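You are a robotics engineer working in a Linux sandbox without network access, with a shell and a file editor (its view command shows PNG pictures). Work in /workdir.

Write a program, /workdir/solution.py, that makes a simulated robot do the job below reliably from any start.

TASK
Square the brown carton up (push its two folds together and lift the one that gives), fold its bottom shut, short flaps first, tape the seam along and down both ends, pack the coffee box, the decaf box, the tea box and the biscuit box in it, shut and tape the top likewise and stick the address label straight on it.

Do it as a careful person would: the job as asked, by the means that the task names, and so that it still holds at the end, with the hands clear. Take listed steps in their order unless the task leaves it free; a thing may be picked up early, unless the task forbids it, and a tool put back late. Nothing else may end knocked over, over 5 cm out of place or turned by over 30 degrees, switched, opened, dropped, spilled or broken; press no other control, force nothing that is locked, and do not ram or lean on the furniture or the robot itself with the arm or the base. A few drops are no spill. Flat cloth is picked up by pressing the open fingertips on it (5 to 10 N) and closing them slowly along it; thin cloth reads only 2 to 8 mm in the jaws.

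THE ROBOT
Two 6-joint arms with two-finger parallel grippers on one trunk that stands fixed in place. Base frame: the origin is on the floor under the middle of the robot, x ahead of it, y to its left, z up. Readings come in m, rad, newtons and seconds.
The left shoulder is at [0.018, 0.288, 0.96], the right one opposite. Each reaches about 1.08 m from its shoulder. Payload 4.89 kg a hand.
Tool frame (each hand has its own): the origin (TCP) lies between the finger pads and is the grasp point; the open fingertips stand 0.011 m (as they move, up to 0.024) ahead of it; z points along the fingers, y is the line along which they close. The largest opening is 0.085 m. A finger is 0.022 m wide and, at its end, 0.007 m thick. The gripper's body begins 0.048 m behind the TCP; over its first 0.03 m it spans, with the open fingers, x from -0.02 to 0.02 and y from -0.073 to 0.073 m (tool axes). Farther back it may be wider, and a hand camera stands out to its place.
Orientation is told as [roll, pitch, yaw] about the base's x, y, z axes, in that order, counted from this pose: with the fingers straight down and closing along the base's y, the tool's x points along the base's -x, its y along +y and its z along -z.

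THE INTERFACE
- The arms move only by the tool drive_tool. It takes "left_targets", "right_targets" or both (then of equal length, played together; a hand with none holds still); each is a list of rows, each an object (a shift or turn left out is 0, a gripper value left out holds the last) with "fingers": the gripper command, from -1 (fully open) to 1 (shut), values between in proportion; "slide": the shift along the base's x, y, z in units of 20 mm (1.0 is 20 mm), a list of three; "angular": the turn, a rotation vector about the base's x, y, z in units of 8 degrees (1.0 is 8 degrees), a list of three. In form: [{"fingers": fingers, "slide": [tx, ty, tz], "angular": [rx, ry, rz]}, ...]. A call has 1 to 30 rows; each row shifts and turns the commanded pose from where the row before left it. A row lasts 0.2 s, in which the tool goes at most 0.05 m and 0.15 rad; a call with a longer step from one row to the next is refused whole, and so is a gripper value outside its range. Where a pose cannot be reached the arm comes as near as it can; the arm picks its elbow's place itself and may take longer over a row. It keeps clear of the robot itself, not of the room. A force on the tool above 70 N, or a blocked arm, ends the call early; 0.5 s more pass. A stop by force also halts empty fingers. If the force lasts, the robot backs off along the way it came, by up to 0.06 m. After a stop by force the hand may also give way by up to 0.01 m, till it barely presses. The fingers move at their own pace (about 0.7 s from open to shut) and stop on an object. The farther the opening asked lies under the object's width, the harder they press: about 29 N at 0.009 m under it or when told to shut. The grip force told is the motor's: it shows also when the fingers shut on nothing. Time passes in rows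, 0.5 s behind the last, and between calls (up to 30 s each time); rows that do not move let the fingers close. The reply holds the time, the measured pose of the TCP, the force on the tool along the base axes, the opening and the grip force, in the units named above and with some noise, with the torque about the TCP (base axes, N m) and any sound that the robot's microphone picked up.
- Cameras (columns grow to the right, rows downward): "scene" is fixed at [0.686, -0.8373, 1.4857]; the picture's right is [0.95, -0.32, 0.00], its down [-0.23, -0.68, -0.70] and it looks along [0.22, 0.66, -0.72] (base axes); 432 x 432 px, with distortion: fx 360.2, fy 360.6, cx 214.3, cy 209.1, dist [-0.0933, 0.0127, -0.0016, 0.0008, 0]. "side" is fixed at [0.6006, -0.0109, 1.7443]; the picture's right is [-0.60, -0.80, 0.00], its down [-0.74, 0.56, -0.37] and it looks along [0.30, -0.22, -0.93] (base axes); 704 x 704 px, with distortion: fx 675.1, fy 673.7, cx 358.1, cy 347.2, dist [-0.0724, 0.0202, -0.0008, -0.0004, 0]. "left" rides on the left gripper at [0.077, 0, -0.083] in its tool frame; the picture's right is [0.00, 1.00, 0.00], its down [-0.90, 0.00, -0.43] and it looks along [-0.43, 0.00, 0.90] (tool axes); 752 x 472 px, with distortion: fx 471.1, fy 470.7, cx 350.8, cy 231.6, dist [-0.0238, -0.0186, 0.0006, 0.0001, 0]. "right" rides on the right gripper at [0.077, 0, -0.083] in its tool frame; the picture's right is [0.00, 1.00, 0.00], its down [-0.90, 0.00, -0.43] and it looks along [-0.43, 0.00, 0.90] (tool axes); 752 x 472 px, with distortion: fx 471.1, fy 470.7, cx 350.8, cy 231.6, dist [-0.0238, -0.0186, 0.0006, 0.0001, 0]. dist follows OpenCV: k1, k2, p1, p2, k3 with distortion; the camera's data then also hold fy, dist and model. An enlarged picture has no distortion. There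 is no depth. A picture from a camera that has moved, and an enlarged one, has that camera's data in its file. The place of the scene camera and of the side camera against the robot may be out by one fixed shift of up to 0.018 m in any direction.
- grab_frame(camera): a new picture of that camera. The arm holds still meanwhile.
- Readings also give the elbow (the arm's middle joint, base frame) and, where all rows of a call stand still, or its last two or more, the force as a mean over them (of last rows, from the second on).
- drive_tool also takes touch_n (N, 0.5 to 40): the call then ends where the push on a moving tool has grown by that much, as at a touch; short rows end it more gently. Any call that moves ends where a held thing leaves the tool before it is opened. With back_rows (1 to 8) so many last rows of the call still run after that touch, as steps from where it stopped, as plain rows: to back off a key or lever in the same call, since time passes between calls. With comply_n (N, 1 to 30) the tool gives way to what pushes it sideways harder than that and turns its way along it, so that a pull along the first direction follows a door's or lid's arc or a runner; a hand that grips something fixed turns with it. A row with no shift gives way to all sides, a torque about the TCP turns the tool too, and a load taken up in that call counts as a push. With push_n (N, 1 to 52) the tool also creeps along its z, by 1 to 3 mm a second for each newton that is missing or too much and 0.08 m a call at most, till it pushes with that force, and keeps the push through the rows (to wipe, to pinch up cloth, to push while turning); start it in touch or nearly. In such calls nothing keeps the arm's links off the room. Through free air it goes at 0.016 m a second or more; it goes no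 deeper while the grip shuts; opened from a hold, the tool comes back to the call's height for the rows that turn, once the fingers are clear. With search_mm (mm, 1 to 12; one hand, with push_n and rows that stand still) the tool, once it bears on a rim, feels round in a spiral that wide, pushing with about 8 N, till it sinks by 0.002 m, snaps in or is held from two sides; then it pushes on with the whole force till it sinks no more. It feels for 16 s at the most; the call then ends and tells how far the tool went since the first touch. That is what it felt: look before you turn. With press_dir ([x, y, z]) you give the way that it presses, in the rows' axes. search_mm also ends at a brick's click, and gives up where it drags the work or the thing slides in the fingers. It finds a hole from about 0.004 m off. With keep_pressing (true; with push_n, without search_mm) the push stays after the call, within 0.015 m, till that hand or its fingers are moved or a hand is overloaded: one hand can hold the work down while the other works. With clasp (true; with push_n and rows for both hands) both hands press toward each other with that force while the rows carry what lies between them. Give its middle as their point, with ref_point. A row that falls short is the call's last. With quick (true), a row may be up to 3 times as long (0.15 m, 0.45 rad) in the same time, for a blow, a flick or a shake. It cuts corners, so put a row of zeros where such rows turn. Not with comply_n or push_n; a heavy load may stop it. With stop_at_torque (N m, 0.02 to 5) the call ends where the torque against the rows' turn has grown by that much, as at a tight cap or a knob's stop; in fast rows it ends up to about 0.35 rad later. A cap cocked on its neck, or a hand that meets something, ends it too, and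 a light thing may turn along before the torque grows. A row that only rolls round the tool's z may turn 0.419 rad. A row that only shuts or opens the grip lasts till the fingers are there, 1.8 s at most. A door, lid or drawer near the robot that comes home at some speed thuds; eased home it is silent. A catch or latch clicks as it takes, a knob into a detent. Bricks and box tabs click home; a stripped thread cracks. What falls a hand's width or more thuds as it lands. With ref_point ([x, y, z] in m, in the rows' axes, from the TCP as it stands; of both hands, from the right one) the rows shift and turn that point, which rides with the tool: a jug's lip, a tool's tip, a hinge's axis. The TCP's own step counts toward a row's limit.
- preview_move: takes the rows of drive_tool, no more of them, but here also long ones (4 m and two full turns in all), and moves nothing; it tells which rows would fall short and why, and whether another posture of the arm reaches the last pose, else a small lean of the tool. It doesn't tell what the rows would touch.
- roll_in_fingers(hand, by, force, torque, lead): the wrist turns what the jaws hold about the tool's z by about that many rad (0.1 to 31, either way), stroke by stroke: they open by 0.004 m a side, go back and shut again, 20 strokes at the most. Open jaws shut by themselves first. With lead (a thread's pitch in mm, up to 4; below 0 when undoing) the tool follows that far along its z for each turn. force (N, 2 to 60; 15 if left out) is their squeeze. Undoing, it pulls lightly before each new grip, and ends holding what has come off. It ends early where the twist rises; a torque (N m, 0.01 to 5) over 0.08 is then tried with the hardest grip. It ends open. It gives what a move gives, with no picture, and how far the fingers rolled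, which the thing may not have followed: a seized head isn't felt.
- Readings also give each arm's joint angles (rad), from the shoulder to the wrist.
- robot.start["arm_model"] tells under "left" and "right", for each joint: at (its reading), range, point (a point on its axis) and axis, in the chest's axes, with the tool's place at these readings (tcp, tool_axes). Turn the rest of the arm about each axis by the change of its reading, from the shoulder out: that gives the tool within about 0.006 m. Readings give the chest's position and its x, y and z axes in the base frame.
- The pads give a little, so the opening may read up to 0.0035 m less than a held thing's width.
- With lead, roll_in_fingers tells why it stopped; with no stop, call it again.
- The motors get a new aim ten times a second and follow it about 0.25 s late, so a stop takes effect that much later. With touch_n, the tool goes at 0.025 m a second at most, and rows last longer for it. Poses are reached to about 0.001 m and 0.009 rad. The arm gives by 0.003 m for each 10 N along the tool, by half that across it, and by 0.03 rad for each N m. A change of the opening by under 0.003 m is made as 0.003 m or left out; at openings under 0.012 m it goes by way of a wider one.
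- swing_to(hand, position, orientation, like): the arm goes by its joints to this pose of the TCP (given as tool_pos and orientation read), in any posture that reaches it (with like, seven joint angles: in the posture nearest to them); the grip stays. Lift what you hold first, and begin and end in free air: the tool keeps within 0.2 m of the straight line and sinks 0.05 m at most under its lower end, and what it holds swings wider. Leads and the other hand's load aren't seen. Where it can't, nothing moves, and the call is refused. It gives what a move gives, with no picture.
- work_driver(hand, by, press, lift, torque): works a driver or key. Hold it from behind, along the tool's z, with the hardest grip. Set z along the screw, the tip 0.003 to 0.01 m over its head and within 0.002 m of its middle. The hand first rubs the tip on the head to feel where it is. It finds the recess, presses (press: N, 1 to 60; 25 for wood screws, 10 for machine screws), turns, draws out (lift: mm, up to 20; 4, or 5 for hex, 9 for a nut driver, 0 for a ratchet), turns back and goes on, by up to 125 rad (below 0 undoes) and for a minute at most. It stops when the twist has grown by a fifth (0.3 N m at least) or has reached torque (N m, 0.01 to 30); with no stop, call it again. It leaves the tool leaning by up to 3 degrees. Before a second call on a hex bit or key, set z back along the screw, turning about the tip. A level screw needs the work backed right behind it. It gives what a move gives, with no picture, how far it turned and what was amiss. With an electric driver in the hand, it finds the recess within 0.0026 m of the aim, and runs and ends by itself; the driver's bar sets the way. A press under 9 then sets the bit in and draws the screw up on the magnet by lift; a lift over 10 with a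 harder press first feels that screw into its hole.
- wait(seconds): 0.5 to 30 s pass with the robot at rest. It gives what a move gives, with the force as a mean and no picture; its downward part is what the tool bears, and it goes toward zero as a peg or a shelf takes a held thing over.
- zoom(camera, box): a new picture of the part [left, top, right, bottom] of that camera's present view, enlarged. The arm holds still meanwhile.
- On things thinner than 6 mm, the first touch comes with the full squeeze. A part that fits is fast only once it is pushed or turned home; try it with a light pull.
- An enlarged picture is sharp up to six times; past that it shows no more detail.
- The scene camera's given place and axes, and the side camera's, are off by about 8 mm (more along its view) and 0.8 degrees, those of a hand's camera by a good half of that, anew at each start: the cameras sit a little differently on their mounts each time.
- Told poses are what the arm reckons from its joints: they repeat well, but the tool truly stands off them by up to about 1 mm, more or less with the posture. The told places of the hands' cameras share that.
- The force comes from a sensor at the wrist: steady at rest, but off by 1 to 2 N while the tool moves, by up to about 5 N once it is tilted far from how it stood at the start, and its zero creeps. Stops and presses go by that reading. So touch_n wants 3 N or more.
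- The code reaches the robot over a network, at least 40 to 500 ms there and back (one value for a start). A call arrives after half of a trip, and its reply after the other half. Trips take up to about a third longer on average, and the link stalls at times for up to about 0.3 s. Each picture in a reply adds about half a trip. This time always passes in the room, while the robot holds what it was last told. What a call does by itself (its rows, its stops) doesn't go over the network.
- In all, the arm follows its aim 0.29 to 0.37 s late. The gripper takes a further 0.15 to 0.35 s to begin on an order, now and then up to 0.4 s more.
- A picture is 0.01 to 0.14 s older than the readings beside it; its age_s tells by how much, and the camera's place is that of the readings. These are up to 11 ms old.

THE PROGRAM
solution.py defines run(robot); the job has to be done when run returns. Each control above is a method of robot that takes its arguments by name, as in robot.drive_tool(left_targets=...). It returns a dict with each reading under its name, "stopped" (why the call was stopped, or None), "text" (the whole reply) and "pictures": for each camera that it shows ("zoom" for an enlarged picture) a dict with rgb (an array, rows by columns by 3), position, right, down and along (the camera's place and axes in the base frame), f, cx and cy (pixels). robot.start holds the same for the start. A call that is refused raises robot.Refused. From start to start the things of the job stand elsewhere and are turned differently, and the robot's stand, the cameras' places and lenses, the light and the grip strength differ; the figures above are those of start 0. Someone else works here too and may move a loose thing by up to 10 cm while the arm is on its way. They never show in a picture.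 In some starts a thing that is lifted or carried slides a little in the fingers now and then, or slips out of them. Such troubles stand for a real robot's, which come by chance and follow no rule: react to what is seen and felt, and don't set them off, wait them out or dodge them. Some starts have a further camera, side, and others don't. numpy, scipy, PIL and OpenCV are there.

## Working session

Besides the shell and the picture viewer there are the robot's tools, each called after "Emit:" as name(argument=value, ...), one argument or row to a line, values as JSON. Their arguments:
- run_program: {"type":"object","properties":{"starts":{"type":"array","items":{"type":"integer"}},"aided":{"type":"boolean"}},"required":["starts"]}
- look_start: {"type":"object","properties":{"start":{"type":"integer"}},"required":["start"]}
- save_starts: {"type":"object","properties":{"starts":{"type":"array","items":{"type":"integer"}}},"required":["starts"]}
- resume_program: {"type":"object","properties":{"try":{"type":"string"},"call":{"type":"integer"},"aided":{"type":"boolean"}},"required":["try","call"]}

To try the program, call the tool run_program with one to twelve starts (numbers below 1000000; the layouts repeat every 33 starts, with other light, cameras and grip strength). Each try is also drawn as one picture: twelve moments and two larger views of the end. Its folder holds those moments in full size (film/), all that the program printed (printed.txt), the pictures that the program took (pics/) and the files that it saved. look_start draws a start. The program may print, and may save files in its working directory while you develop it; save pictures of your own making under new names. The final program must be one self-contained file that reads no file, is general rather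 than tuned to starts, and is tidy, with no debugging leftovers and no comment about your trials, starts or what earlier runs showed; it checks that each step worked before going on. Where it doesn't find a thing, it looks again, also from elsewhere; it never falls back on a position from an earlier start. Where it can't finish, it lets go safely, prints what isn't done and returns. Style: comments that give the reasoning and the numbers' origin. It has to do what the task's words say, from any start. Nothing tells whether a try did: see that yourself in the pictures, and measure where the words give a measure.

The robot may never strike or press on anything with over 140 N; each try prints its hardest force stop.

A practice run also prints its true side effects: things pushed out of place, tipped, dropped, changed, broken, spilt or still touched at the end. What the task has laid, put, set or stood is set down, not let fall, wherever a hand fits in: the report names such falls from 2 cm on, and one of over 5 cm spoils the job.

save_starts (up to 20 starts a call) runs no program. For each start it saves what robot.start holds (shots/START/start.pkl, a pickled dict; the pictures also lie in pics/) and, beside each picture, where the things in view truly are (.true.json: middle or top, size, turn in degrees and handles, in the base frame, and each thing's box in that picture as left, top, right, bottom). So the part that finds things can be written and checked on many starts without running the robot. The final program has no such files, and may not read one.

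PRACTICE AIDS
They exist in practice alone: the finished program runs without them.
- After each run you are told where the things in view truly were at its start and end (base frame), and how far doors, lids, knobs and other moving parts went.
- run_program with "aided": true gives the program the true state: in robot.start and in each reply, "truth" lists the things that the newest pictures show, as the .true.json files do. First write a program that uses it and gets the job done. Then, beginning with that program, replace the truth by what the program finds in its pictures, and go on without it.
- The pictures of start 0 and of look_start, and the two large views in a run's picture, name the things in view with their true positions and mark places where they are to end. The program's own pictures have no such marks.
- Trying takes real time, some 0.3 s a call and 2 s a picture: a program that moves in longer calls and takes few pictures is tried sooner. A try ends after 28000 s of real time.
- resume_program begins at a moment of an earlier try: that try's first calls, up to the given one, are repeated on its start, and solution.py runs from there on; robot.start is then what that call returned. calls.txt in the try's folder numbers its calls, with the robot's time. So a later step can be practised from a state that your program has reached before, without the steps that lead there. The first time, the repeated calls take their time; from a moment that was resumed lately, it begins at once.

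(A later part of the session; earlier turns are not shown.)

```bash
cd /workdir; cat src/c_eyes.py
```

```text
# ---------------------------------------------------------------- seeing

BENCH_GUESS = 0.74  # an ordinary bench's height, until it has been felt
SEEN = 0.55  # a thing counts as seen from this agreement on; wrong fits stay below it, right ones reach 0.7 to 0.95
CAMERA = vec(0.077, 0, -0.083)  # on the hand, in the tool's axes
CAMERA_AXES = np.c_[(0, 1, 0), (-0.9021, 0, -0.4315), (-0.4315, 0, 0.9021)]  # right, down, along

# Hue (middle, half range) and the chroma from which it counts, both against the bench's grey.
COLOURS = {"coffee": (-30, 19, 0.2), "decaf": (85, 32, 0.14), "tea": (36, 14, 0.3), "biscuit": (200, 35, 0.16),
           "carton": (10, 11, 0.38), "gun": (-32, 19, 0.55), "gun and tape": (-15, 35, 1.15)}


def camera_pose(eye, target, spin=0.0):
    """The pose of an open hand whose camera stands at eye and looks at target."""
    along = unit(target - eye)
    right = rot(Z, spin) @ Y
    right = unit(right - along * (right @ along))
    axes = Rotation.from_matrix(np.c_[right, np.cross(along, right), along] @ CAMERA_AXES.T).as_matrix()
    return Pose(eye - axes @ CAMERA, axes, OPEN)


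def ramp(value, low, high):
    return np.clip((value - low) / (high - low), 0, 1)


def corners(xs, ys, zs):
    return np.array(list(itertools.product(xs, ys, zs)), float)


class Shape(namedtuple("Shape", "kind shear short near far", defaults=[90.0, 0.0, 0.0, 0.0])):
    """How the carton lies and is folded.

    kind: "flat", "tube" (lying open), "inverted" (standing on its top flaps), "lying" (with the
    bottom shut and facing away) or "upright". shear is the angle between its walls; short, near
    and far tell how far the upper flaps of a standing carton are folded in.
    """

    @property
    def middle(self):
        """The height of the middle of the walls."""
        return {"flat": 0.0055, "inverted": HALF_TUBE, "upright": HALF_SHUT}.get(self.kind, HALF_WIDE * sin(self.shear) + CARD)

    def parts(self):
        """The corners of its convex parts, in its own axes."""
        if self.kind == "flat":
            return [corners((-HALF_TUBE, HALF_TUBE), (-HALF_FLAT, HALF_FLAT), (0.001, 0.01))]
        wide, long, skew = HALF_WIDE * sin(self.shear) + CARD, HALF_LONG + CARD, HALF_WIDE * cos(self.shear)
        if self.kind in ("tube", "lying"):
            back = HALF_TUBE if self.kind == "tube" else HALF_SHUT
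            return [np.vstack([corners((-HALF_TUBE, back), (-long - s * skew, long - s * skew), [wide + s * wide]) for s in (-1, 1)])]
        ends = {s: (-long - s * skew, long - s * skew) for s in (-1, 1)}
        parts = [np.vstack([corners([s * wide], ends[s], (0, self.middle + LONG_HINGE)) for s in ends])]
        for s, angle in ((-1, self.near), (1, self.far)):
            parts.append(np.vstack([corners([s * (HALF_WIDE * sin(self.shear) + CARD * cos(angle) - r * sin(angle))],
                                            np.add(ends[s], (CARD, -CARD)),
                                            [self.middle + LONG_HINGE + CARD * sin(angle) + r * cos(angle)]) for r in (0, FLAP)]))
        for end in (0, 1):
            inward = 1 - 2 * end
            parts.append(np.array([(s * (wide - 2 * CARD), ends[s][end] + inward * r * sin(self.short),
                                    self.middle + SHORT_HINGE + r * cos(self.short)) for s in ends for r in (0, FLAP)]))
        return parts

    def blocks(self, place):
        """Its bounding block or, when it stands open, those of its four sides."""
        points = np.vstack(self.parts())
        low, high = points.min(0) * (1, 1, 0), points.max(0)
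        if self.kind != "upright" or self.near or self.far:
            return [Block(place, low, high)]
        return [Block(place, low + inward * (high - low - CARD), high) for inward in (X, Y)] + [
            Block(place, low, high - inward * (high - low - CARD)) for inward in (X, Y)]

    def foldings(self):
        """What it may look like: a long flap stands open, has sprung halfway back or is taped down."""
        if self.kind not in ("inverted", "upright"):
            return [self]
        return [self._replace(short=88 if near else 0, near=near, far=far) for near in (0, 48) for far in (0, 48)] + [
            Shape(self.kind, 90, 90, 90, 90)]


def box_parts(size, base=0.0):
    length, width, height = size
    return [corners((-length / 2, length / 2), (-width / 2, width / 2), (base, base + height))]


def wheel(middle, radius, zs):
    return np.array([middle + (radius * cos(a), radius * sin(a), z) for a in range(0, 360, 20) for z in zs])


HANDLE = corners((-0.065, 0.063), (-HANDLE_WIDTH / 2, HANDLE_WIDTH / 2), (0.015, 0.043))
# The convex parts of each thing that show its colour; of the gun, the red handle and hub.
PARTS = {"gun": [HANDLE, wheel(GUN_HUB, 0.036, [0.027])], "carton": Shape("flat").parts(),
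         "label": box_parts((LABEL_LONG, LABEL_WIDE, 0), LABEL_HEIGHT), **{name: box_parts(BOXES[name]) for name in BOXES}}


def climb(score, start, steps, halvings=5):
    """The best values near start, found by trying a step each way, with ever smaller steps."""
    best, steps = np.array(start, float), np.array(steps, float)
    top = score(best)
    for _ in range(halvings + 1):
        for _ in range(25):
            before = best
            for step in np.diag(steps):
                for trial in (best + step, best - step):
                    value = score(trial)
                    if value > top:
                        best, top = trial, value
                        break
            if best is before:
                break
        steps /= 2
    return best, top


class Picture:
    """An undistorted picture of a hand camera, with its colours measured against the bench."""

    def __init__(self, hand, data, mount, pose, balls):
        """pose is that of the camera's hand, and balls stand for the other arm."""
        self.hand = hand
        self.lens = np.array([[data["f"], 0, data["cx"]], [0, data.get("fy", data["f"]), data["cy"]], [0, 0, 1]])
        self.rgb = cv2.undistort(data["rgb"], self.lens, np.asarray(data.get("dist", np.zeros(5)), float))
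        self.told = np.asarray(data["position"], float), np.c_[data["right"], data["down"], data["along"]]
        self.remount(mount)
        inner, tip = pose.w / 2 - 0.003, tip_length(pose.w) + 0.003
        fingers = [corners((-x, x), (s * inner, s * outer), zs) @ pose.R.T + pose.p for s in (1, -1)
                   for x, outer, zs in ((0.014, inner + 0.015, (tip - 0.04, tip)), (0.022, 0.076, (-0.05, tip - 0.03)))]
        clear = 1 - self.outline(fingers)
        for *centre, radius in balls:
            x, y, depth = (centre - self.position) @ self.axes
            if depth > radius + 0.012:
                size = data["f"] * (radius + 0.007) * math.hypot(x, y, depth) / depth ** 2
                cv2.circle(clear, tuple(map(int, self.project(centre))), int(size), 0, -1)
        self.clear = clear > 0
        red, green, blue = np.log(cv2.GaussianBlur(self.rgb.astype(np.float32), (0, 0), 0.9) + 8).transpose(2, 0, 1)
        shades = np.stack([red - blue, 2 * green - red - blue, (red + green + blue) / 3])
        grey = self.clear & (np.abs(shades[0] + 0.1) < 0.25) & (np.abs(shades[1]) < 0.2) & (shades[2] > 4.2)
        bench = np.median(shades[:, grey], axis=1) if grey.any() else vec(0, 0, 5)
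        warm, green, self.light = shades - bench[:, None, None].astype(np.float32)
        self.hue, self.chroma = np.degrees(np.arctan2(green, warm)), np.hypot(warm, green)

    def remount(self, mount):
        """Correct the told place of the camera by a shift and a turn in its own axes."""
        position, axes = self.told
        self.position, self.axes = position + axes @ mount[:3], axes @ Rotation.from_rotvec(mount[3:]).as_matrix()

    def project(self, points):
        seen = (np.asarray(points) - self.position) @ self.axes @ self.lens.T
        return seen[..., :2] / np.maximum(seen[..., 2:], 0.02)

    def rays(self, pixels):
        rays = np.c_[pixels, np.ones(len(pixels))] @ np.linalg.inv(self.lens).T @ self.axes.T
        return rays / np.linalg.norm(rays, axis=1, keepdims=True)

    def sample(self, image, grid):
        """The image's values at a grid of points; 0 where the picture does not show them."""
        return cv2.remap(image, self.project(grid).astype(np.float32), None, cv2.INTER_LINEAR)

    def outline(self, parts):
        mask = np.zeros(self.rgb.shape[:2], np.uint8)
        for part in parts:
            cv2.fillConvexPoly(mask, cv2.convexHull(np.round(self.project(part) * 16).astype(np.int32)), 1, shift=4)
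        return mask

    def white(self):
        top = max(0.25, np.percentile(self.light[self.clear], 99.7))
        return ramp(self.light, 0.4 * top, 0.7 * top) * ramp(self.chroma, 0.5, 0.35)

    def beyond(self, point):
        """The pixels that look past a line along y, such as the bench's edge."""
        a, b, c = np.cross(point - self.position, Y) @ self.axes @ np.linalg.inv(self.lens)
        rows, columns = np.indices(self.clear.shape)
        return a * columns + b * rows + c > 0

    def evidence(self, name, white=0.8, edge=None):
        """For each pixel, from -1 to 1, how much it looks like the thing; 0 where it is hidden."""
        if name == "bench":
            like = ramp(self.chroma, 0.35, 0.22) * ramp(self.light, -0.75, -0.5)
        elif name == "label":
            like = cv2.morphologyEx(self.white(), cv2.MORPH_CLOSE, np.ones((5, 5)))
        else:
            hue, spread, chroma = COLOURS[name]
            if name == "carton":  # card looks yellower where its red is overexposed, and in deep shade
                spread = spread + 20 * np.maximum(ramp(self.rgb[..., 0], 235, 250), ramp(self.light, -0.9, -1.5)) * (self.hue > hue)
            like = ramp(self.chroma, 0.6 * chroma, 1.4 * chroma) * ramp(np.abs(wrap(self.hue - hue)), spread + 3, spread - 3)
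            if name in BOXES:  # each has a white band, and its top can glare
                like = np.maximum(like, white * self.white())
            elif name == "carton":  # the floor is as dark a brown as its inside, but only shows before the bench's edge
                like *= np.maximum(ramp(self.light, -1.3, -0.9), 0 if edge is None else self.beyond(edge))
        return ((2 * like - 1) * self.clear).astype(np.float32)


def level_grid(xs, ys, z):
    return np.stack([*np.meshgrid(xs, ys, indexing="ij"), np.full((len(xs), len(ys)), z)], axis=-1)


class Eyes:
    """Finds things by fitting their outlines to the colours in pictures of the hand cameras."""

    CELL = 0.004
    XS, YS = np.arange(0.3, 1.25, CELL), np.arange(-1.0, 0.75, CELL)  # all that the arms can reach

    def __init__(self, robot):
        self.robot, self.height = robot, BENCH_GUESS
        self.mounts = {hand: np.zeros(6) for hand in HANDS}

    def picture(self, hand, pose, balls):
        return Picture(hand, self.robot.grab_frame(camera=hand)["pictures"][hand], self.mounts[hand], pose, balls)

    def calibrate(self, pictures):
        """Find how the cameras really sit: rays to the same bit of print have to meet."""
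        cell = 0.0008
        grid = level_grid(np.arange(0.5, 1.2, cell), np.arange(-0.5, 0.5, cell), self.height + 0.04)
        sift, features = cv2.SIFT_create(contrastThreshold=0.02), []
        for picture in pictures:  # seen from straight above, the print looks alike in all of them
            seen = cv2.erode(picture.sample(picture.clear.astype(np.uint8), grid), np.ones((15, 15)))
            keys, looks = sift.detectAndCompute(picture.sample(cv2.cvtColor(picture.rgb, cv2.COLOR_RGB2GRAY), grid), seen)
            points = grid[0, 0] + np.array([(key.pt[1], key.pt[0], 0) for key in keys]).reshape(-1, 3) * cell
            features.append((picture, points, looks))
        pairs = []
        for (first, points, looks), (second, other_points, other_looks) in itertools.combinations(features, 2):
            if len(points) > 1 and len(other_points) > 1:
                matches = [(best.queryIdx, best.trainIdx) for best, rival in cv2.BFMatcher().knnMatch(looks, other_looks, 2)
                           if best.distance < 0.8 * rival.distance
                           and np.linalg.norm(points[best.queryIdx] - other_points[best.trainIdx]) < 0.08]
                if matches:
                    own, others = np.array(matches).T
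                    pairs.append((first, first.project(points[own]), second, second.project(other_points[others])))

        def misses(mounts):
            """By how many half millimetres the rays miss, and how far the mounts are off in usual errors."""
            self.mounts = dict(zip(HANDS, mounts.reshape(2, 6) * np.repeat((0.004, 0.007), 3)))
            for picture in pictures:
                picture.remount(self.mounts[picture.hand])
            gaps = []
            for first, pixels, second, other_pixels in pairs:
                across = np.cross(first.rays(pixels), second.rays(other_pixels))
                gaps.append(across @ (second.position - first.position) / (np.linalg.norm(across, axis=1) + 1e-6) / 0.0005)
            return np.concatenate([*gaps, mounts])

        mounts = np.zeros(12)
        for tolerance in (10, 3, 1):
            mounts = least_squares(misses, mounts, loss="cauchy", f_scale=tolerance).x
        return int(np.sum(np.abs(misses(mounts)[:-12]) < 2))

    def top_view(self, pictures, images, height):
        """The mean of some images over a level plane; 0 where none of them shows it."""
        grid = level_grid(self.XS, self.YS, self.height + height)
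        views = sum(picture.sample(picture.clear.astype(np.float32), grid) for picture in pictures)
        return sum(picture.sample(image, grid) for picture, image in zip(pictures, images)) / np.maximum(views, 1)

    def bench(self, pictures):
        """The bench as a block that stands on its near edge, or None."""
        view = self.top_view(pictures, [picture.evidence("bench") for picture in pictures], 0) > 0.3
        rows = view.mean(axis=1)
        edge = int(np.argmax(rows > 0.35 * rows.max()))
        columns = np.flatnonzero(view[edge + 2:edge + 60].mean(axis=0) > 0.4)
        if len(columns) < 100:
            return None
        return Block(Place((self.XS[edge], 0, self.height), 0), (0, self.YS[columns[0]], -0.04), (0.8, self.YS[columns[-1]], 0))

    def agreement(self, pictures, images, parts):
        """How well an outline is filled with its colour and how little spills over it, from -1 to 1."""
        inside, around = [], []
        for picture, image in zip(pictures, images):
            mask = picture.outline(parts)
            inside.append(image[(mask > 0) & picture.clear])
            around.append(image[(cv2.dilate(mask, np.ones((17, 17))) > cv2.dilate(mask, np.ones((5, 5)))) & picture.clear])
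        inside, around = np.concatenate(inside), np.concatenate(around)
        return float(inside.mean() - around.mean()) / 2 if min(len(inside), len(around)) > 300 else -1.0

    def fit(self, pictures, images, model, start, steps):
        """The values for which a model's outlines gather the most evidence, and their agreement."""
        def gathered(values):
            parts = model(values)
            masks = (picture.outline(parts) for picture in pictures)
            return sum(cv2.mean(image, mask)[0] * cv2.countNonZero(mask) for image, mask in zip(images, masks))

        values, total = climb(gathered, start, steps)
        return values, total, self.agreement(pictures, images, model(values))

    def place(self, values):
        return Place((values[0], values[1], self.height), values[2])

    def find(self, name, pictures, area, parts=None):
        """Where a thing lies, with its middle over a block, and how well the pictures agree with that."""
        parts = parts or PARTS[name]
        view = self.top_view(pictures, [picture.evidence(name, 0.6) for picture in pictures], parts[0][:, 2].max())
        reach = int(np.linalg.norm(np.vstack(parts)[:, :2], axis=1).max() / self.CELL) + 5
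        cells = area.place.local(level_grid(self.XS, self.YS, 0))[..., :2]
        allowed = np.all((cells > area.low[:2]) & (cells < area.high[:2]), axis=-1)
        yaws, matches = range(0, 360, 5) if name == "gun" else range(-90, 90, 5), []
        for yaw in yaws:
            foot = np.zeros((2 * reach + 1, 2 * reach + 1), np.uint8)
            for part in parts:
                cells = (part @ rot(Z, yaw).T)[:, 1::-1] / self.CELL + reach
                cv2.fillConvexPoly(foot, cv2.convexHull(np.round(cells).astype(np.int32)), 1)
            ring = cv2.dilate(foot, np.ones((7, 7))) - foot
            matches.append(cv2.filter2D(view, -1, foot / foot.sum() - 0.7 * ring / ring.sum(), borderType=cv2.BORDER_CONSTANT))
        match, best_yaw = allowed * np.max(matches, axis=0), np.argmax(matches, axis=0)
        images, fits = [picture.evidence(name) for picture in pictures], []
        for _ in range(3):  # from above, the gun's hub can pass for the red box: try the runners-up too
            row, column = np.unravel_index(match.argmax(), match.shape)
            values, _, agreement = self.fit(pictures, images, lambda values: [self.place(values).points(part) for part in parts],
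                                            (self.XS[row], self.YS[column], yaws[best_yaw[row, column]]), (0.006, 0.006, 4))
            fits.append((self.place(values), agreement))
            cv2.circle(match, (int(column), int(row)), 12, 0, -1)
            if agreement > 0.8 or match.max() < 0.4:
                break
        return max(fits, key=lambda fit: fit[1])

    def carton(self, pictures, edge, guess, shapes):
        """The place and shape that fit best, starting from a guess and some shapes, or None."""
        images, fits = [picture.evidence("carton", edge=edge) for picture in pictures], []
        for shape in shapes:
            shear = [shape.shear] if shape.kind in ("tube", "inverted") and shape.near < 90 else []

            def sheared(values):
                return shape._replace(shear=float(np.clip(values[3], 10, 135))) if shear else shape

            values, _, agreement = self.fit(
                pictures, images, lambda values: [self.place(values).points(part) for part in sheared(values).parts()],
                (*guess.origin[:2], guess.yaw, *shear), (0.012, 0.012, 4, 12)[:3 + len(shear)])
            fits.append((agreement, self.place(values), sheared(values)))
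        agreement, place, shape = max(fits, key=lambda fit: fit[0])
        self.last = agreement
        return (place, shape) if agreement > SEEN else None

    def gun_grasp(self, picture, pose):
        """How a hand at a pose holds the gun, as its pose in the gun's axes, or None."""
        def grasp(values):
            return Pose(GUN_GRIP + (values[0], 0, values[1]), rot(Y, -values[2]) @ DOWN, 0.0)

        def fitted(name, parts, start, steps):
            return self.fit([picture], [picture.evidence(name)], lambda values: [
                (part - grasp(values).p) @ grasp(values).R @ pose.R.T + pose.p for part in parts], start, steps)

        # The roll and the handle together give the droop, and the handle's end the slide along it.
        values, _, agreement = max((fitted("gun and tape", [HANDLE, wheel(GUN_HUB, 0.056, (-0.024, 0.024))], (0, 0, droop), (0, 0.004, 4))
                                    for droop in (0, 12, 24)), key=lambda fit: fit[1])
        values = fitted("gun", [HANDLE], values, (0.004, 0, 0))[0]
        self.last = values * (1000, 1000, 1), agreement
        return grasp(values) if agreement > SEEN else None

    def taped(self, pictures, place, top):
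        """Whether tape lies along the seam and down both ends, given a picture of each end.

        Tape is redder than card by a tenth, or less blue where the red is overexposed. So the
        middle 24 mm of the strip's 48 are compared with the card on both sides of it.
        """
        across = np.r_[span(-0.012, 0.012, 0.002), span(-0.06, -0.04, 0.002), span(0.04, 0.06, 0.002)]
        middle = np.abs(across) < 0.02
        for picture in pictures:
            side = SIDE[picture.hand]
            stations = ([(side * y, top) for y in span(0, HALF_LONG - 0.012, 0.01)]
                        + [(side * (HALF_LONG + CARD), top - drop) for drop in (0.018, 0.026, 0.034)])
            grid = place.points([[(x, y, z) for x in across] for y, z in stations])
            red, green, blue = np.log(picture.sample(picture.rgb, grid) + 8.0).transpose(2, 0, 1)
            contrast = np.max([shade[:, middle].mean(axis=1) - shade[:, ~middle].mean(axis=1)
                               for shade in (red - green, (red - blue) / 3)], axis=0)
            self.last = contrast
            if contrast.min() < 0.035:
                return False
        return True

    def label(self, picture, guess, parts):
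        """Where the label is, near a guess and given its parts in the guess's axes, or None."""
        values, _, agreement = self.fit([picture], [picture.evidence("label")],
                                        lambda values: [guess.shifted(*values).points(part) for part in parts],
                                        (0, 0, 0), (0.006, 0.006, 4))
        self.last = agreement
        return guess.shifted(*values) if agreement > 0.5 else None
```

```bash
cd /workdir; sed -n 1,430p src/d_job.py
```

```text
# ---------------------------------------------------------------- the job

# The seam is turned this far from the bench's edge: then the right wrist, which follows the
# gun to the carton's left end, stays clear of the left arm, which holds the carton there.
WORK_YAW = 17.0
WORK_INSET = 0.09  # the carton's middle from the bench's edge: as near as it stands safely
OVERVIEWS = (0.0, 0.06, -0.04)  # how far the views of the whole bench are shifted, one after the other
PINCHED = 0.02     # how much of the label's 30 mm overhang goes between the fingers


def end_axes(hand, tilt, roll=0.0):
    """A hand at the carton's end: fingers side by side along it, wrist tilted outward."""
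    return rot(Y, roll) @ rot(X, -SIDE[hand] * tilt) @ rot(Z, -SIDE[hand] * 90) @ DOWN


def edge_at(point, axes, opening):
    """The pose that puts the inner edge of the fingertips (in end_axes) on a point."""
    return tip_at(point, axes, opening, -HALF_FINGER)


def pinch_axes(hand, pitch):
    """A hand that points along x, pitched down, with one finger above the other and its camera outward."""
    return rot(Y, pitch - 90) @ rot(Z, -SIDE[hand] * 90) @ DOWN


def flat_block(place):
    return centred_block(place, 2 * HALF_TUBE, 2 * HALF_FLAT, 0.013)


def gun_blocks(place):
    """The handle, the roll and the nose."""
    return [Block(place, (-0.065, -0.012, 0), (0.065, 0.012, 0.045)),
            Block(place, (0.062, -0.032, 0), (0.178, 0.084, 0.058)),
            Block(place, (0.178, -0.047, 0), (0.241, 0.02, 0.058))]


def gun_balls():
    """The gun in its own axes, with room under the nose, which may droop in the fingers."""
    roll = np.c_[wheel(GUN_HUB, 0.034, [0])[::2], np.full(9, 0.03)]
    return np.vstack([rod((-0.055, 0, 0.03), (0.06, 0, 0.03), 0.017), roll,
                      *(rod((0.185, -0.015, z), (0.225, -0.033, z), 0.014) for z in (-0.01, 0.014, 0.044))])


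class Box(namedtuple("Box", "place size")):
    """One of the goods: the middle of the face that it lies on, and its size as it lies."""

    def block(self):
        return centred_block(self.place, *self.size)

    @property
    def tumbled(self):
        return self.size[2] > min(self.size)


# A thing in a hand: grasp is the hand's pose in the thing's axes, source where the thing lay.
Carried = namedtuple("Carried", "name hand grasp source")


class Job:
    def __init__(self, robot):
        self.arms, self.eyes = Arms(robot), Eyes(robot)
        self.bench = None        # Block; its place lies on the near edge
        self.carton = None       # Place under the middle of its walls
        self.shape = None        # Shape that it has now
        self.spot = None         # Place where it is worked
        self.gun = self.gun_home = self.label = None
        self.boxes = {}          # those that are neither packed nor carried
        self.packed = []
        self.carried = None      # stays set for a thing that has slipped out, until it is found
        self.strips = Counter()  # of tape laid, by the way the carton stood

    # ------------------------------------------------------------ getting about

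    def obstacles(self, but=None):
        if self.bench is None:  # before the survey: keep well above any bench in reach
            return [Block(Place((0.4, 0, 0), 0), (0, -1, 0), (1, 1, 0.9))]
        blocks = {"bench": [self.bench], "carton": self.shape.blocks(self.carton),
                  "feeder": [centred_block(self.label, LABEL_LONG, 0.12, LABEL_HEIGHT)],
                  "gun": gun_blocks(self.gun) if self.gun else [],
                  # The sheet of instructions and the wall stand behind the things of the job.
                  "back": [Block(self.bench.place, (0.4, -1.5, 0), (1, self.label.origin[1] + 0.05, 0.42))]}
        blocks.update({name: [box.block()] for name, box in self.boxes.items()})
        return [block for name, group in blocks.items() if name != but for block in group]

    def travel(self, hand, pose, room=0.02, **how):
        """Go through free air. The other hand, if idle, gives way where it leaves too little room."""
        arms, other = self.arms, OTHER[hand]
        path = arms.route(hand, pose, self.obstacles())
        if (path is None or arms.apart(hand, pose) < room) and other not in arms.pressing:
            self.rest(other)
            path = arms.route(hand, pose, self.obstacles())
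        if path is None:
            raise Trouble(f"no free way for the {hand} hand to {np.round(pose.p, 2)}")
        arms.follow({hand: path}, **how)

    def rest(self, hand):
        path = self.arms.route(hand, Pose(vec(0.48, 0.42 * SIDE[hand], 1.15), DOWN), self.obstacles())
        if path:
            self.arms.follow({hand: path})

    def above(self, hand, pose, height):
        """The pose lifted, and tilted toward the shoulder if the arm needs that up there."""
        tip = pose.p + pose.R[:, 2] * tip_length(pose.w) + Z * height
        return tip_at(tip, leaning_to_reach(hand, [tip], pose.R, pose.w), pose.w)

    def snap(self, hand):
        other = OTHER[hand]
        return self.eyes.picture(hand, self.arms.pose(hand), arm_balls(other, self.arms.aim[other]))

    def look(self, hand, eye, target, spin=0.0):
        """A picture of a target from a point, or from as near to it as the arm reaches."""
        back = unit((SHOULDER[hand] - eye) * (1, 1, 0))
        for drawn in np.arange(0, 0.4, 0.03):
            pose = camera_pose(eye + back * drawn, target, spin)
            if in_reach(hand, pose, 0.02):
                break
        self.travel(hand, pose, room=0.05)
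        return self.snap(hand)

    # ------------------------------------------------------------ finding things

    def overview(self, shift=0.0):
        """Two pictures from high up, which together show all of the bench within reach."""
        return [self.look(hand, vec(0.56 + shift, y, 1.3 - shift), vec(0.8 + shift, y, BENCH_GUESS))
                for hand, y in ((LEFT, 0.15 + shift), (RIGHT, -0.42 - shift))]

    def survey(self):
        # Views of the same things with the hand turned far both ways show how its camera really sits.
        pictures = [self.look(hand, vec(x, SIDE[hand] * y, 1.16), vec(0.85, 0, BENCH_GUESS), SIDE[hand] * spin)
                    for hand in HANDS for x, y, spin in ((0.64, 0.34, -65), (0.56, -0.06, 50))]
        pictures += self.overview()
        self.eyes.calibrate(pictures)
        self.take_stock(pictures)
        # Everything is seen from above, so its place depends on the bench's height: feel for that.
        on_bench = next(tip_at(place.origin, DOWN, 0.0) for place in self.free_places(0.06, 0.12, self.carton.origin)
                        if place.yaw == 0 and in_reach(LEFT, Pose(place.at(z=0.11), DOWN), 0.025))
        self.travel(LEFT, moved(on_bench, Z * 0.06), room=0.12)
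        lower = self.arms.feel(LEFT, on_bench, -Z, within=0.03)
        self.arms.go(LEFT, moved(on_bench, Z * 0.08))
        if lower is None or lower < -0.03:
            raise Trouble("the bench is not where it seemed to be")
        if abs(lower) > 0.002:
            self.eyes.height -= lower
            self.take_stock(pictures)
        self.gun_home = self.gun

    def take_stock(self, pictures):
        for shift in OVERVIEWS:
            if shift:
                pictures += self.overview(shift)
            bench = self.eyes.bench(pictures)
            if bench is None:
                continue
            found = {name: self.eyes.find(name, pictures, bench) for name in PARTS}
            if all(agreement > SEEN for _, agreement in found.values()):
                self.bench, self.shape = bench, Shape("flat")
                self.carton, self.gun, self.label = (found[name][0] for name in ("carton", "gun", "label"))
                self.boxes = {name: Box(found[name][0], size) for name, size in BOXES.items()}
                return
        raise Trouble("the bench, with everything for the job on it, is not to be seen")

    def find_again(self, name, pictures, guess):
        """The gun or the label near a point in close pictures; failing that, anywhere on the bench."""
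        area = centred_block(Place(guess, 0), 0.3, 0.3, 0)
        for shift in (None, *OVERVIEWS):
            if shift is not None:
                pictures, area = self.overview(shift), self.bench
            place, agreement = self.eyes.find(name, pictures, area)
            if agreement > SEEN:
                return place
        raise Trouble(f"the {name} is not to be seen")

    def find_box(self, name, pictures, area, size, base):
        """The box, taken to lie in some way at some height, and how well the pictures agree with that."""
        place, agreement = self.eyes.find(name, pictures, area, box_parts(size, base))
        return Box(Place(place.at(z=base), place.yaw), size), agreement

    def search_box(self, name, point):
        """Look for a box that may have tumbled, and may lie on card or on another box."""
        length, width, height = BOXES[name]
        is_open = self.shape.kind == "upright"

        def views():
            for near in [point] + [self.carton.origin] * is_open:
                below = Place((*near[:2], self.eyes.height), 0)
                yield ([self.look(hand, below.at(-0.04, SIDE[hand] * 0.06, 0.42), below.at(0.03)) for hand in HANDS],
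                       centred_block(below, 0.36, 0.4, 0))
            for shift in OVERVIEWS:
                yield self.overview(shift), self.bench

        for pictures, area in views():
            guesses = [(area, 0)] + [(area, 0.01)] * (self.shape.kind == "flat")
            guesses += [(box.block(), box.size[2]) for box in self.boxes.values()]
            guesses += [(self.inside(), 2 * CARD + base) for base in (0, BOXES["coffee"][2])] * is_open
            box, agreement = max((self.find_box(name, pictures, area, size, base) for area, base in guesses
                                  for size in ((length, width, height), (length, height, width), (width, height, length))),
                                 key=lambda found: found[1])
            if agreement > SEEN:
                return box
        raise Trouble(f"the {name} box is not to be seen")

    def see_carton(self, *shapes):
        """Measure the carton from both sides. Tells whether it is of the kind of the first shape."""
        pictures, shapes = [], shapes or self.shape.foldings()
        for back, out, up in ((0.15, 0.22, 0.4), (0.22, 0.08, 0.46)):
            base = Place(self.carton.origin + Z * shapes[0].middle * 0.8, 0)
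            for hand in HANDS:  # aimed a little high, since the fingers hide the picture's far part
                pictures.append(self.look(hand, base.at(-back, SIDE[hand] * out, up), base.at(0, 0, 0.07),
                                          -SIDE[hand] * math.degrees(math.atan2(out, back))))
            found = self.eyes.carton(pictures, self.bench.place.origin, self.carton, shapes)
            if found:
                self.carton, self.shape = found
                return self.shape.kind == shapes[0].kind
        raise Trouble("the carton does not look as it should")

    # ------------------------------------------------------------ boxes

    def inside(self):
        return centred_block(self.carton, 2 * HALF_WIDE, 2 * HALF_LONG, 0)

    def in_carton(self, box):
        return self.shape.kind == "upright" and bool(np.all(np.abs(self.carton.local(box.place.origin)[:2]) < (HALF_WIDE, HALF_LONG)))

    def box_grasps(self, name, upright=False):
        """For each hand that can take a box across its width, its best pose in the box's axes; the better hand first.

        The hand stands 12 mm off the middle toward its camera, which is what lets it set the box
        near the carton's end, and takes only the top 22 mm, which keeps its knuckles high.
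        """
        place, (_, width, height) = box = self.boxes[name]
        around, scored = self.obstacles(but=name), []
        tight = -0.012 if self.in_carton(box) else -0.002  # open flaps give way
        leans = [(0, 0)] if upright else itertools.product((0, 12, -12, 24, -24, 36, -36), (0, 6, -6, 12, -12))
        for (pitch, tilt), spin, hand, spare in itertools.product(leans, (0, 180), HANDS, (0.02, 0.012)):
            axes = rot(Z, spin) @ rot(X, tilt) @ rot(Y, pitch) @ DOWN
            grasp = tip_at(rot(Z, spin) @ vec(-0.012, 0, height - 0.022), axes, width)._replace(w=width + spare)
            pose = place.pose(grasp)
            if in_reach(hand, pose) and in_reach(hand, moved(pose, Z * 0.06), 0.006):
                balls = arm_balls(hand, pose)
                room = min(block.gap(balls) for block in around)
                if room > tight:
                    scored.append((min(room, 0.006) * 1000 + spare * 100 - abs(pitch) / 8 - abs(tilt) / 2
                                   - abs(posture(hand, pose).q[5]) / 3, hand, grasp))
        grasps = {}
        for _, hand, grasp in sorted(scored, key=lambda entry: -entry[0]):
            grasps.setdefault(hand, grasp)
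        return grasps

    def take_box(self, name, hand, upright=False):
        """Look at a box from close by and lift it. Tells whether it is in the hand."""
        arms, before = self.arms, self.boxes[name]
        length, width, height = before.size
        lift = 0.2 if self.in_carton(before) else 0.06
        pose = before.place.pose(self.box_grasps(name, upright)[hand])
        self.travel(hand, self.above(hand, pose._replace(w=OPEN), lift + 0.09), room=0.2)
        box, agreement = self.find_box(name, [self.snap(hand)], centred_block(before.place, 0.25, 0.25, 0),
                                       before.size, before.place.origin[2] - self.eyes.height)
        if agreement > SEEN:
            self.boxes[name] = box
            grasp = self.box_grasps(name, upright).get(hand)
            if grasp is None or not box.place.near(before.place, 0.025, 20, 180):
                return False
            pose = box.place.pose(grasp)
            self.travel(hand, self.above(hand, pose, lift - 0.015), room=0.08)
            blocked = arms.follow({hand: [moved(pose, Z * 0.045), pose]}, step=0.005, touch=8)
            # 4 mm under its width holds the box with little more than the least force of the jaws.
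            taken = not blocked and abs(arms.grip(hand, width - 0.004) - width + 0.001) < 0.0025
            if taken:
                core = corners((-1, 0, 1), (-1, 1), (0, 1)) * (length / 2 - 0.012, width / 2 - 0.012, height - 0.024) + Z * 0.012
                arms.carry(hand, np.c_[(core - grasp.p) @ grasp.R, np.full(len(core), 0.014)])
                self.carried = Carried(name, hand, grasp._replace(w=width - 0.004), self.boxes.pop(name))
                pose = pose._replace(w=width - 0.004)
            else:
                arms.grip(hand, pose.w)
            arms.follow({hand: [moved(arms.aim[hand], Z * 0.03), self.above(hand, pose, lift)]}, step=0.015)
            if taken:
                return True
        self.boxes[name] = self.search_box(name, before.place.origin)
        return False

    def set_down(self, pose, opening, force=3.5):
        """Lower what is carried until it stands, which should be at a pose of the hand, and open."""
        arms, hand = self.arms, self.carried.hand
        if arms.feel(hand, pose, -Z, force=force) is None and not arms.shift(hand, -Z * 0.04, step=0.004, touch=force):
            raise Trouble(f"there is nothing under the {self.carried.name}")
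        arms.load[hand] = self.carried = None
        arms.grip(hand, opening)

    def free_places(self, length, width, near, keep_clear=(), but=None):
        """Places on the bench where there is room for a rectangle, the nearest first."""
        around = self.obstacles(but)[1:] + [centred_block(self.carton, 0.15, 0.22, 0.1), *gun_blocks(self.gun_home or self.gun), *keep_clear]
        xs, ys = np.arange(0.06, 0.34, 0.015), np.arange(self.bench.low[1] + 0.06, self.bench.high[1] - 0.055, 0.015)
        points = sorted((self.bench.place.at(x, y) for x in xs for y in ys), key=lambda p: np.linalg.norm(p - near))
        for point, yaw in itertools.product(points, (0, 90, 180, 270)):
            outline = centred_block(Place(point, yaw), length, width, 0).foot()
            if all(block.gap(outline) > 0 for block in around):
                yield Place(point, yaw)

    def parking(self, carried, keep_clear):
        """The nearest place for a box, with room for the fingers, and the hand's pose there; or None.

        A box that has tumbled is set on its edge, tipped past its balance, so that it ends flat.
        """
        name, hand, grasp, box = carried
        length, width, height = box.size
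        if box.tumbled:
            tip = rot(X, 50)
            grasp, width = Pose(tip @ (grasp.p + Y * width / 2) + Y * height / 2, tip @ grasp.R, grasp.w), height
        around = self.obstacles(but=name)
        for place in self.free_places(length + 0.016, width + 0.05, box.place.origin, keep_clear, but=name):
            pose = place.pose(grasp)
            if all(in_reach(hand, each, 0.025) for each in (pose, moved(pose, Z * 0.06))) and any(
                    in_reach(either, Pose(place.at(z=0.1), DOWN), 0.025) for either in HANDS):
                balls = arm_balls(hand, pose._replace(w=box.size[1] + 0.02))
                if min(block.gap(balls) for block in around) > 0:
                    return place, pose
        return None

    def move_box(self, name, keep_clear):
        """Put a box out of the way, flat on the bench and where it can be taken upright."""
        grasps = self.box_grasps(name)
        if not grasps:
            return self.drag_box(name)
        hand = next((hand for hand, grasp in grasps.items()
                     if self.parking(Carried(name, hand, grasp, self.boxes[name]), keep_clear)), None)
        if hand is None:
            raise Trouble(f"no room for the {name} box")
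        if self.take_box(name, hand):
            self.park_box(keep_clear)

    def park_box(self, keep_clear):
        name, hand, grasp, box = self.carried
        place, pose = self.parking(self.carried, keep_clear) or (box.place, box.place.pose(grasp))
        self.travel(hand, moved(pose, Z * 0.05), room=0.08, step=0.03)
        self.set_down(pose, box.size[1] + 0.016)
        self.boxes[name] = Box(place, BOXES[name])
        self.arms.shift(hand, Z * 0.02 - pose.R[:, 2] * 0.045, step=0.015)
        if box.tumbled:
            self.boxes[name] = self.search_box(name, place.origin)

    def drag_box(self, name):
        """Draw a box that lies too far off nearer, with a fingertip on its top."""
        place, size = box = self.boxes[name]
        hand = min(HANDS, key=lambda h: np.linalg.norm(place.origin - SHOULDER[h]))
        outline, around = box.block().foot(), self.obstacles(but=name)[1:]
        back = unit((SHOULDER[hand] - place.origin) * (1, 1, 0))
        way = max((rot(Z, angle) @ back * 0.07 for angle in (0, 20, -20, 40, -40, 60, -60)),
                  key=lambda by: min(0.01, *(block.gap(outline + (*(by * share), 0))
                                             for block in around for share in (0.5, 1))))
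        top = place.at(z=size[2]) - back * 0.008
        pose = tip_at(top, leaning_to_reach(hand, [top + Z * 0.04], DOWN, 0.0), 0.0)
        self.travel(hand, moved(pose, Z * 0.04), room=0.15)
        if self.arms.feel(hand, moved(pose, Z * 0.005), -Z) is not None:
            self.arms.shift(hand, -Z * 0.003, step=0.003)
            self.arms.shift(hand, way, step=0.008)
        self.arms.shift(hand, Z * 0.04)
        self.boxes[name] = self.search_box(name, place.origin + way)

    def clear(self, zones):
        """Move the boxes out of some blocks of the bench, and lay those flat that have tumbled."""
        for _ in range(14):
            gaps = {name: min(zone.gap(box.block().foot()) for zone in zones) for name, box in self.boxes.items()}
            amiss = [name for name, box in self.boxes.items()
                     if gaps[name] <= 0 or box.tumbled or box.place.origin[2] > self.eyes.height + 0.003]
            if not amiss:
                return
            self.move_box(min(amiss, key=lambda name: (not self.box_grasps(name), gaps[name])), zones)
        raise Trouble("the boxes stay in the way")

    def work_zone(self):
        """Room for the flat carton at the work spot and for the fingers at its folds; later, for it to stand."""
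        if self.shape.kind == "upright":
            return centred_block(self.carton, 0.17, 0.24, 0.1)
        return Block(self.spot, (-0.14, -0.31, 0), (0.14, 0.19, 0.1))

    def seat(self):
        """The end of the carton where the next box goes, and the height of its underside."""
        return (1, -1)[len(self.packed) % 2], 2 * CARD + (BOXES["coffee"][2] if len(self.packed) >= 2 else 0)

    def fallen_home(self, box):
        """Whether a box that has slipped into the carton lies low enough, and leaves room for the others."""
        side, floor = self.seat()
        x, y, z = self.carton.local(box.place.points(box_parts(box.size)[0])).T
        if len(self.packed) >= 2:
            return z.max() < HALF_SHUT + SHORT_HINGE and (len(self.packed) == 3 or (side * y).min() > -0.005)
        return not box.tumbled and z.min() < floor + 0.01 and (side * y).min() > -0.005 and abs(x.mean()) < 0.02

    def pack(self):
        """Two stacks of two on the carton's middle line: only there do the knuckles fit in."""
        arms = self.arms
        self.settle()
        for name in list(BOXES)[len(self.packed):]:
            if self.in_carton(self.boxes[name]) and (self.fallen_home(self.boxes[name]) or not self.box_grasps(name)):
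                del self.boxes[name]
                self.packed.append(name)
                continue
            for _ in range(8):
                self.clear([centred_block(self.carton, 0.15, 0.22, 0.1)])
                grasps = self.box_grasps(name, upright=True)
                if not grasps:
                    self.move_box(name, [self.work_zone()])
                elif self.take_box(name, next(iter(grasps)), upright=True):
                    break
            else:
                raise Trouble(f"the {name} box could not be picked up")
            _, hand, grasp, _ = self.carried
            side, floor = self.seat()
            # The camera goes toward the carton's middle; the boxes' ends stay 10 mm apart.
            pose = Place(self.carton.at(0, side * 0.05, floor), self.carton.yaw - side * 90 * np.sign(grasp.R[0, 0])).pose(grasp)
            rim = HALF_SHUT + HALF_TUBE - floor
            self.travel(hand, self.above(hand, pose, rim + 0.025), room=0.15, step=0.03)
            if arms.follow({hand: [self.above(hand, pose, rim - 0.07), moved(pose, Z * 0.03)]}, step=0.005, touch=8):
                raise Trouble(f"the {name} box does not go in")
            self.set_down(pose, BOXES[name][1] + 0.012)
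            self.packed.append(name)
            pose = pose._replace(w=arms.aim[hand].w)
            arms.follow({hand: [self.above(hand, pose, rim - 0.07), self.above(hand, pose, rim + 0.01)]}, step=0.02)

    # ------------------------------------------------------------ squaring

    def choose_spot(self):
        """As far to the right, away from the boxes, as the left arm and the gun allow."""
        edge = self.bench.place
        for y in np.arange(-0.2, 0.1, 0.01):
            spot = Place(edge.at(WORK_INSET, y), WORK_YAW)
            farthest = spot.pose(Pose(vec(0, -0.04, 0.13), rot(Z, -90) @ DOWN))  # the left hand, packing
            fold = Block(spot, (-0.14, -0.31, 0), (0.14, 0, 0.1)).foot()
            if in_reach(LEFT, farthest, 0.016) and min(block.gap(fold) for block in gun_blocks(self.gun)) > 0.01:
                return spot
        raise Trouble("no room to work in")
```

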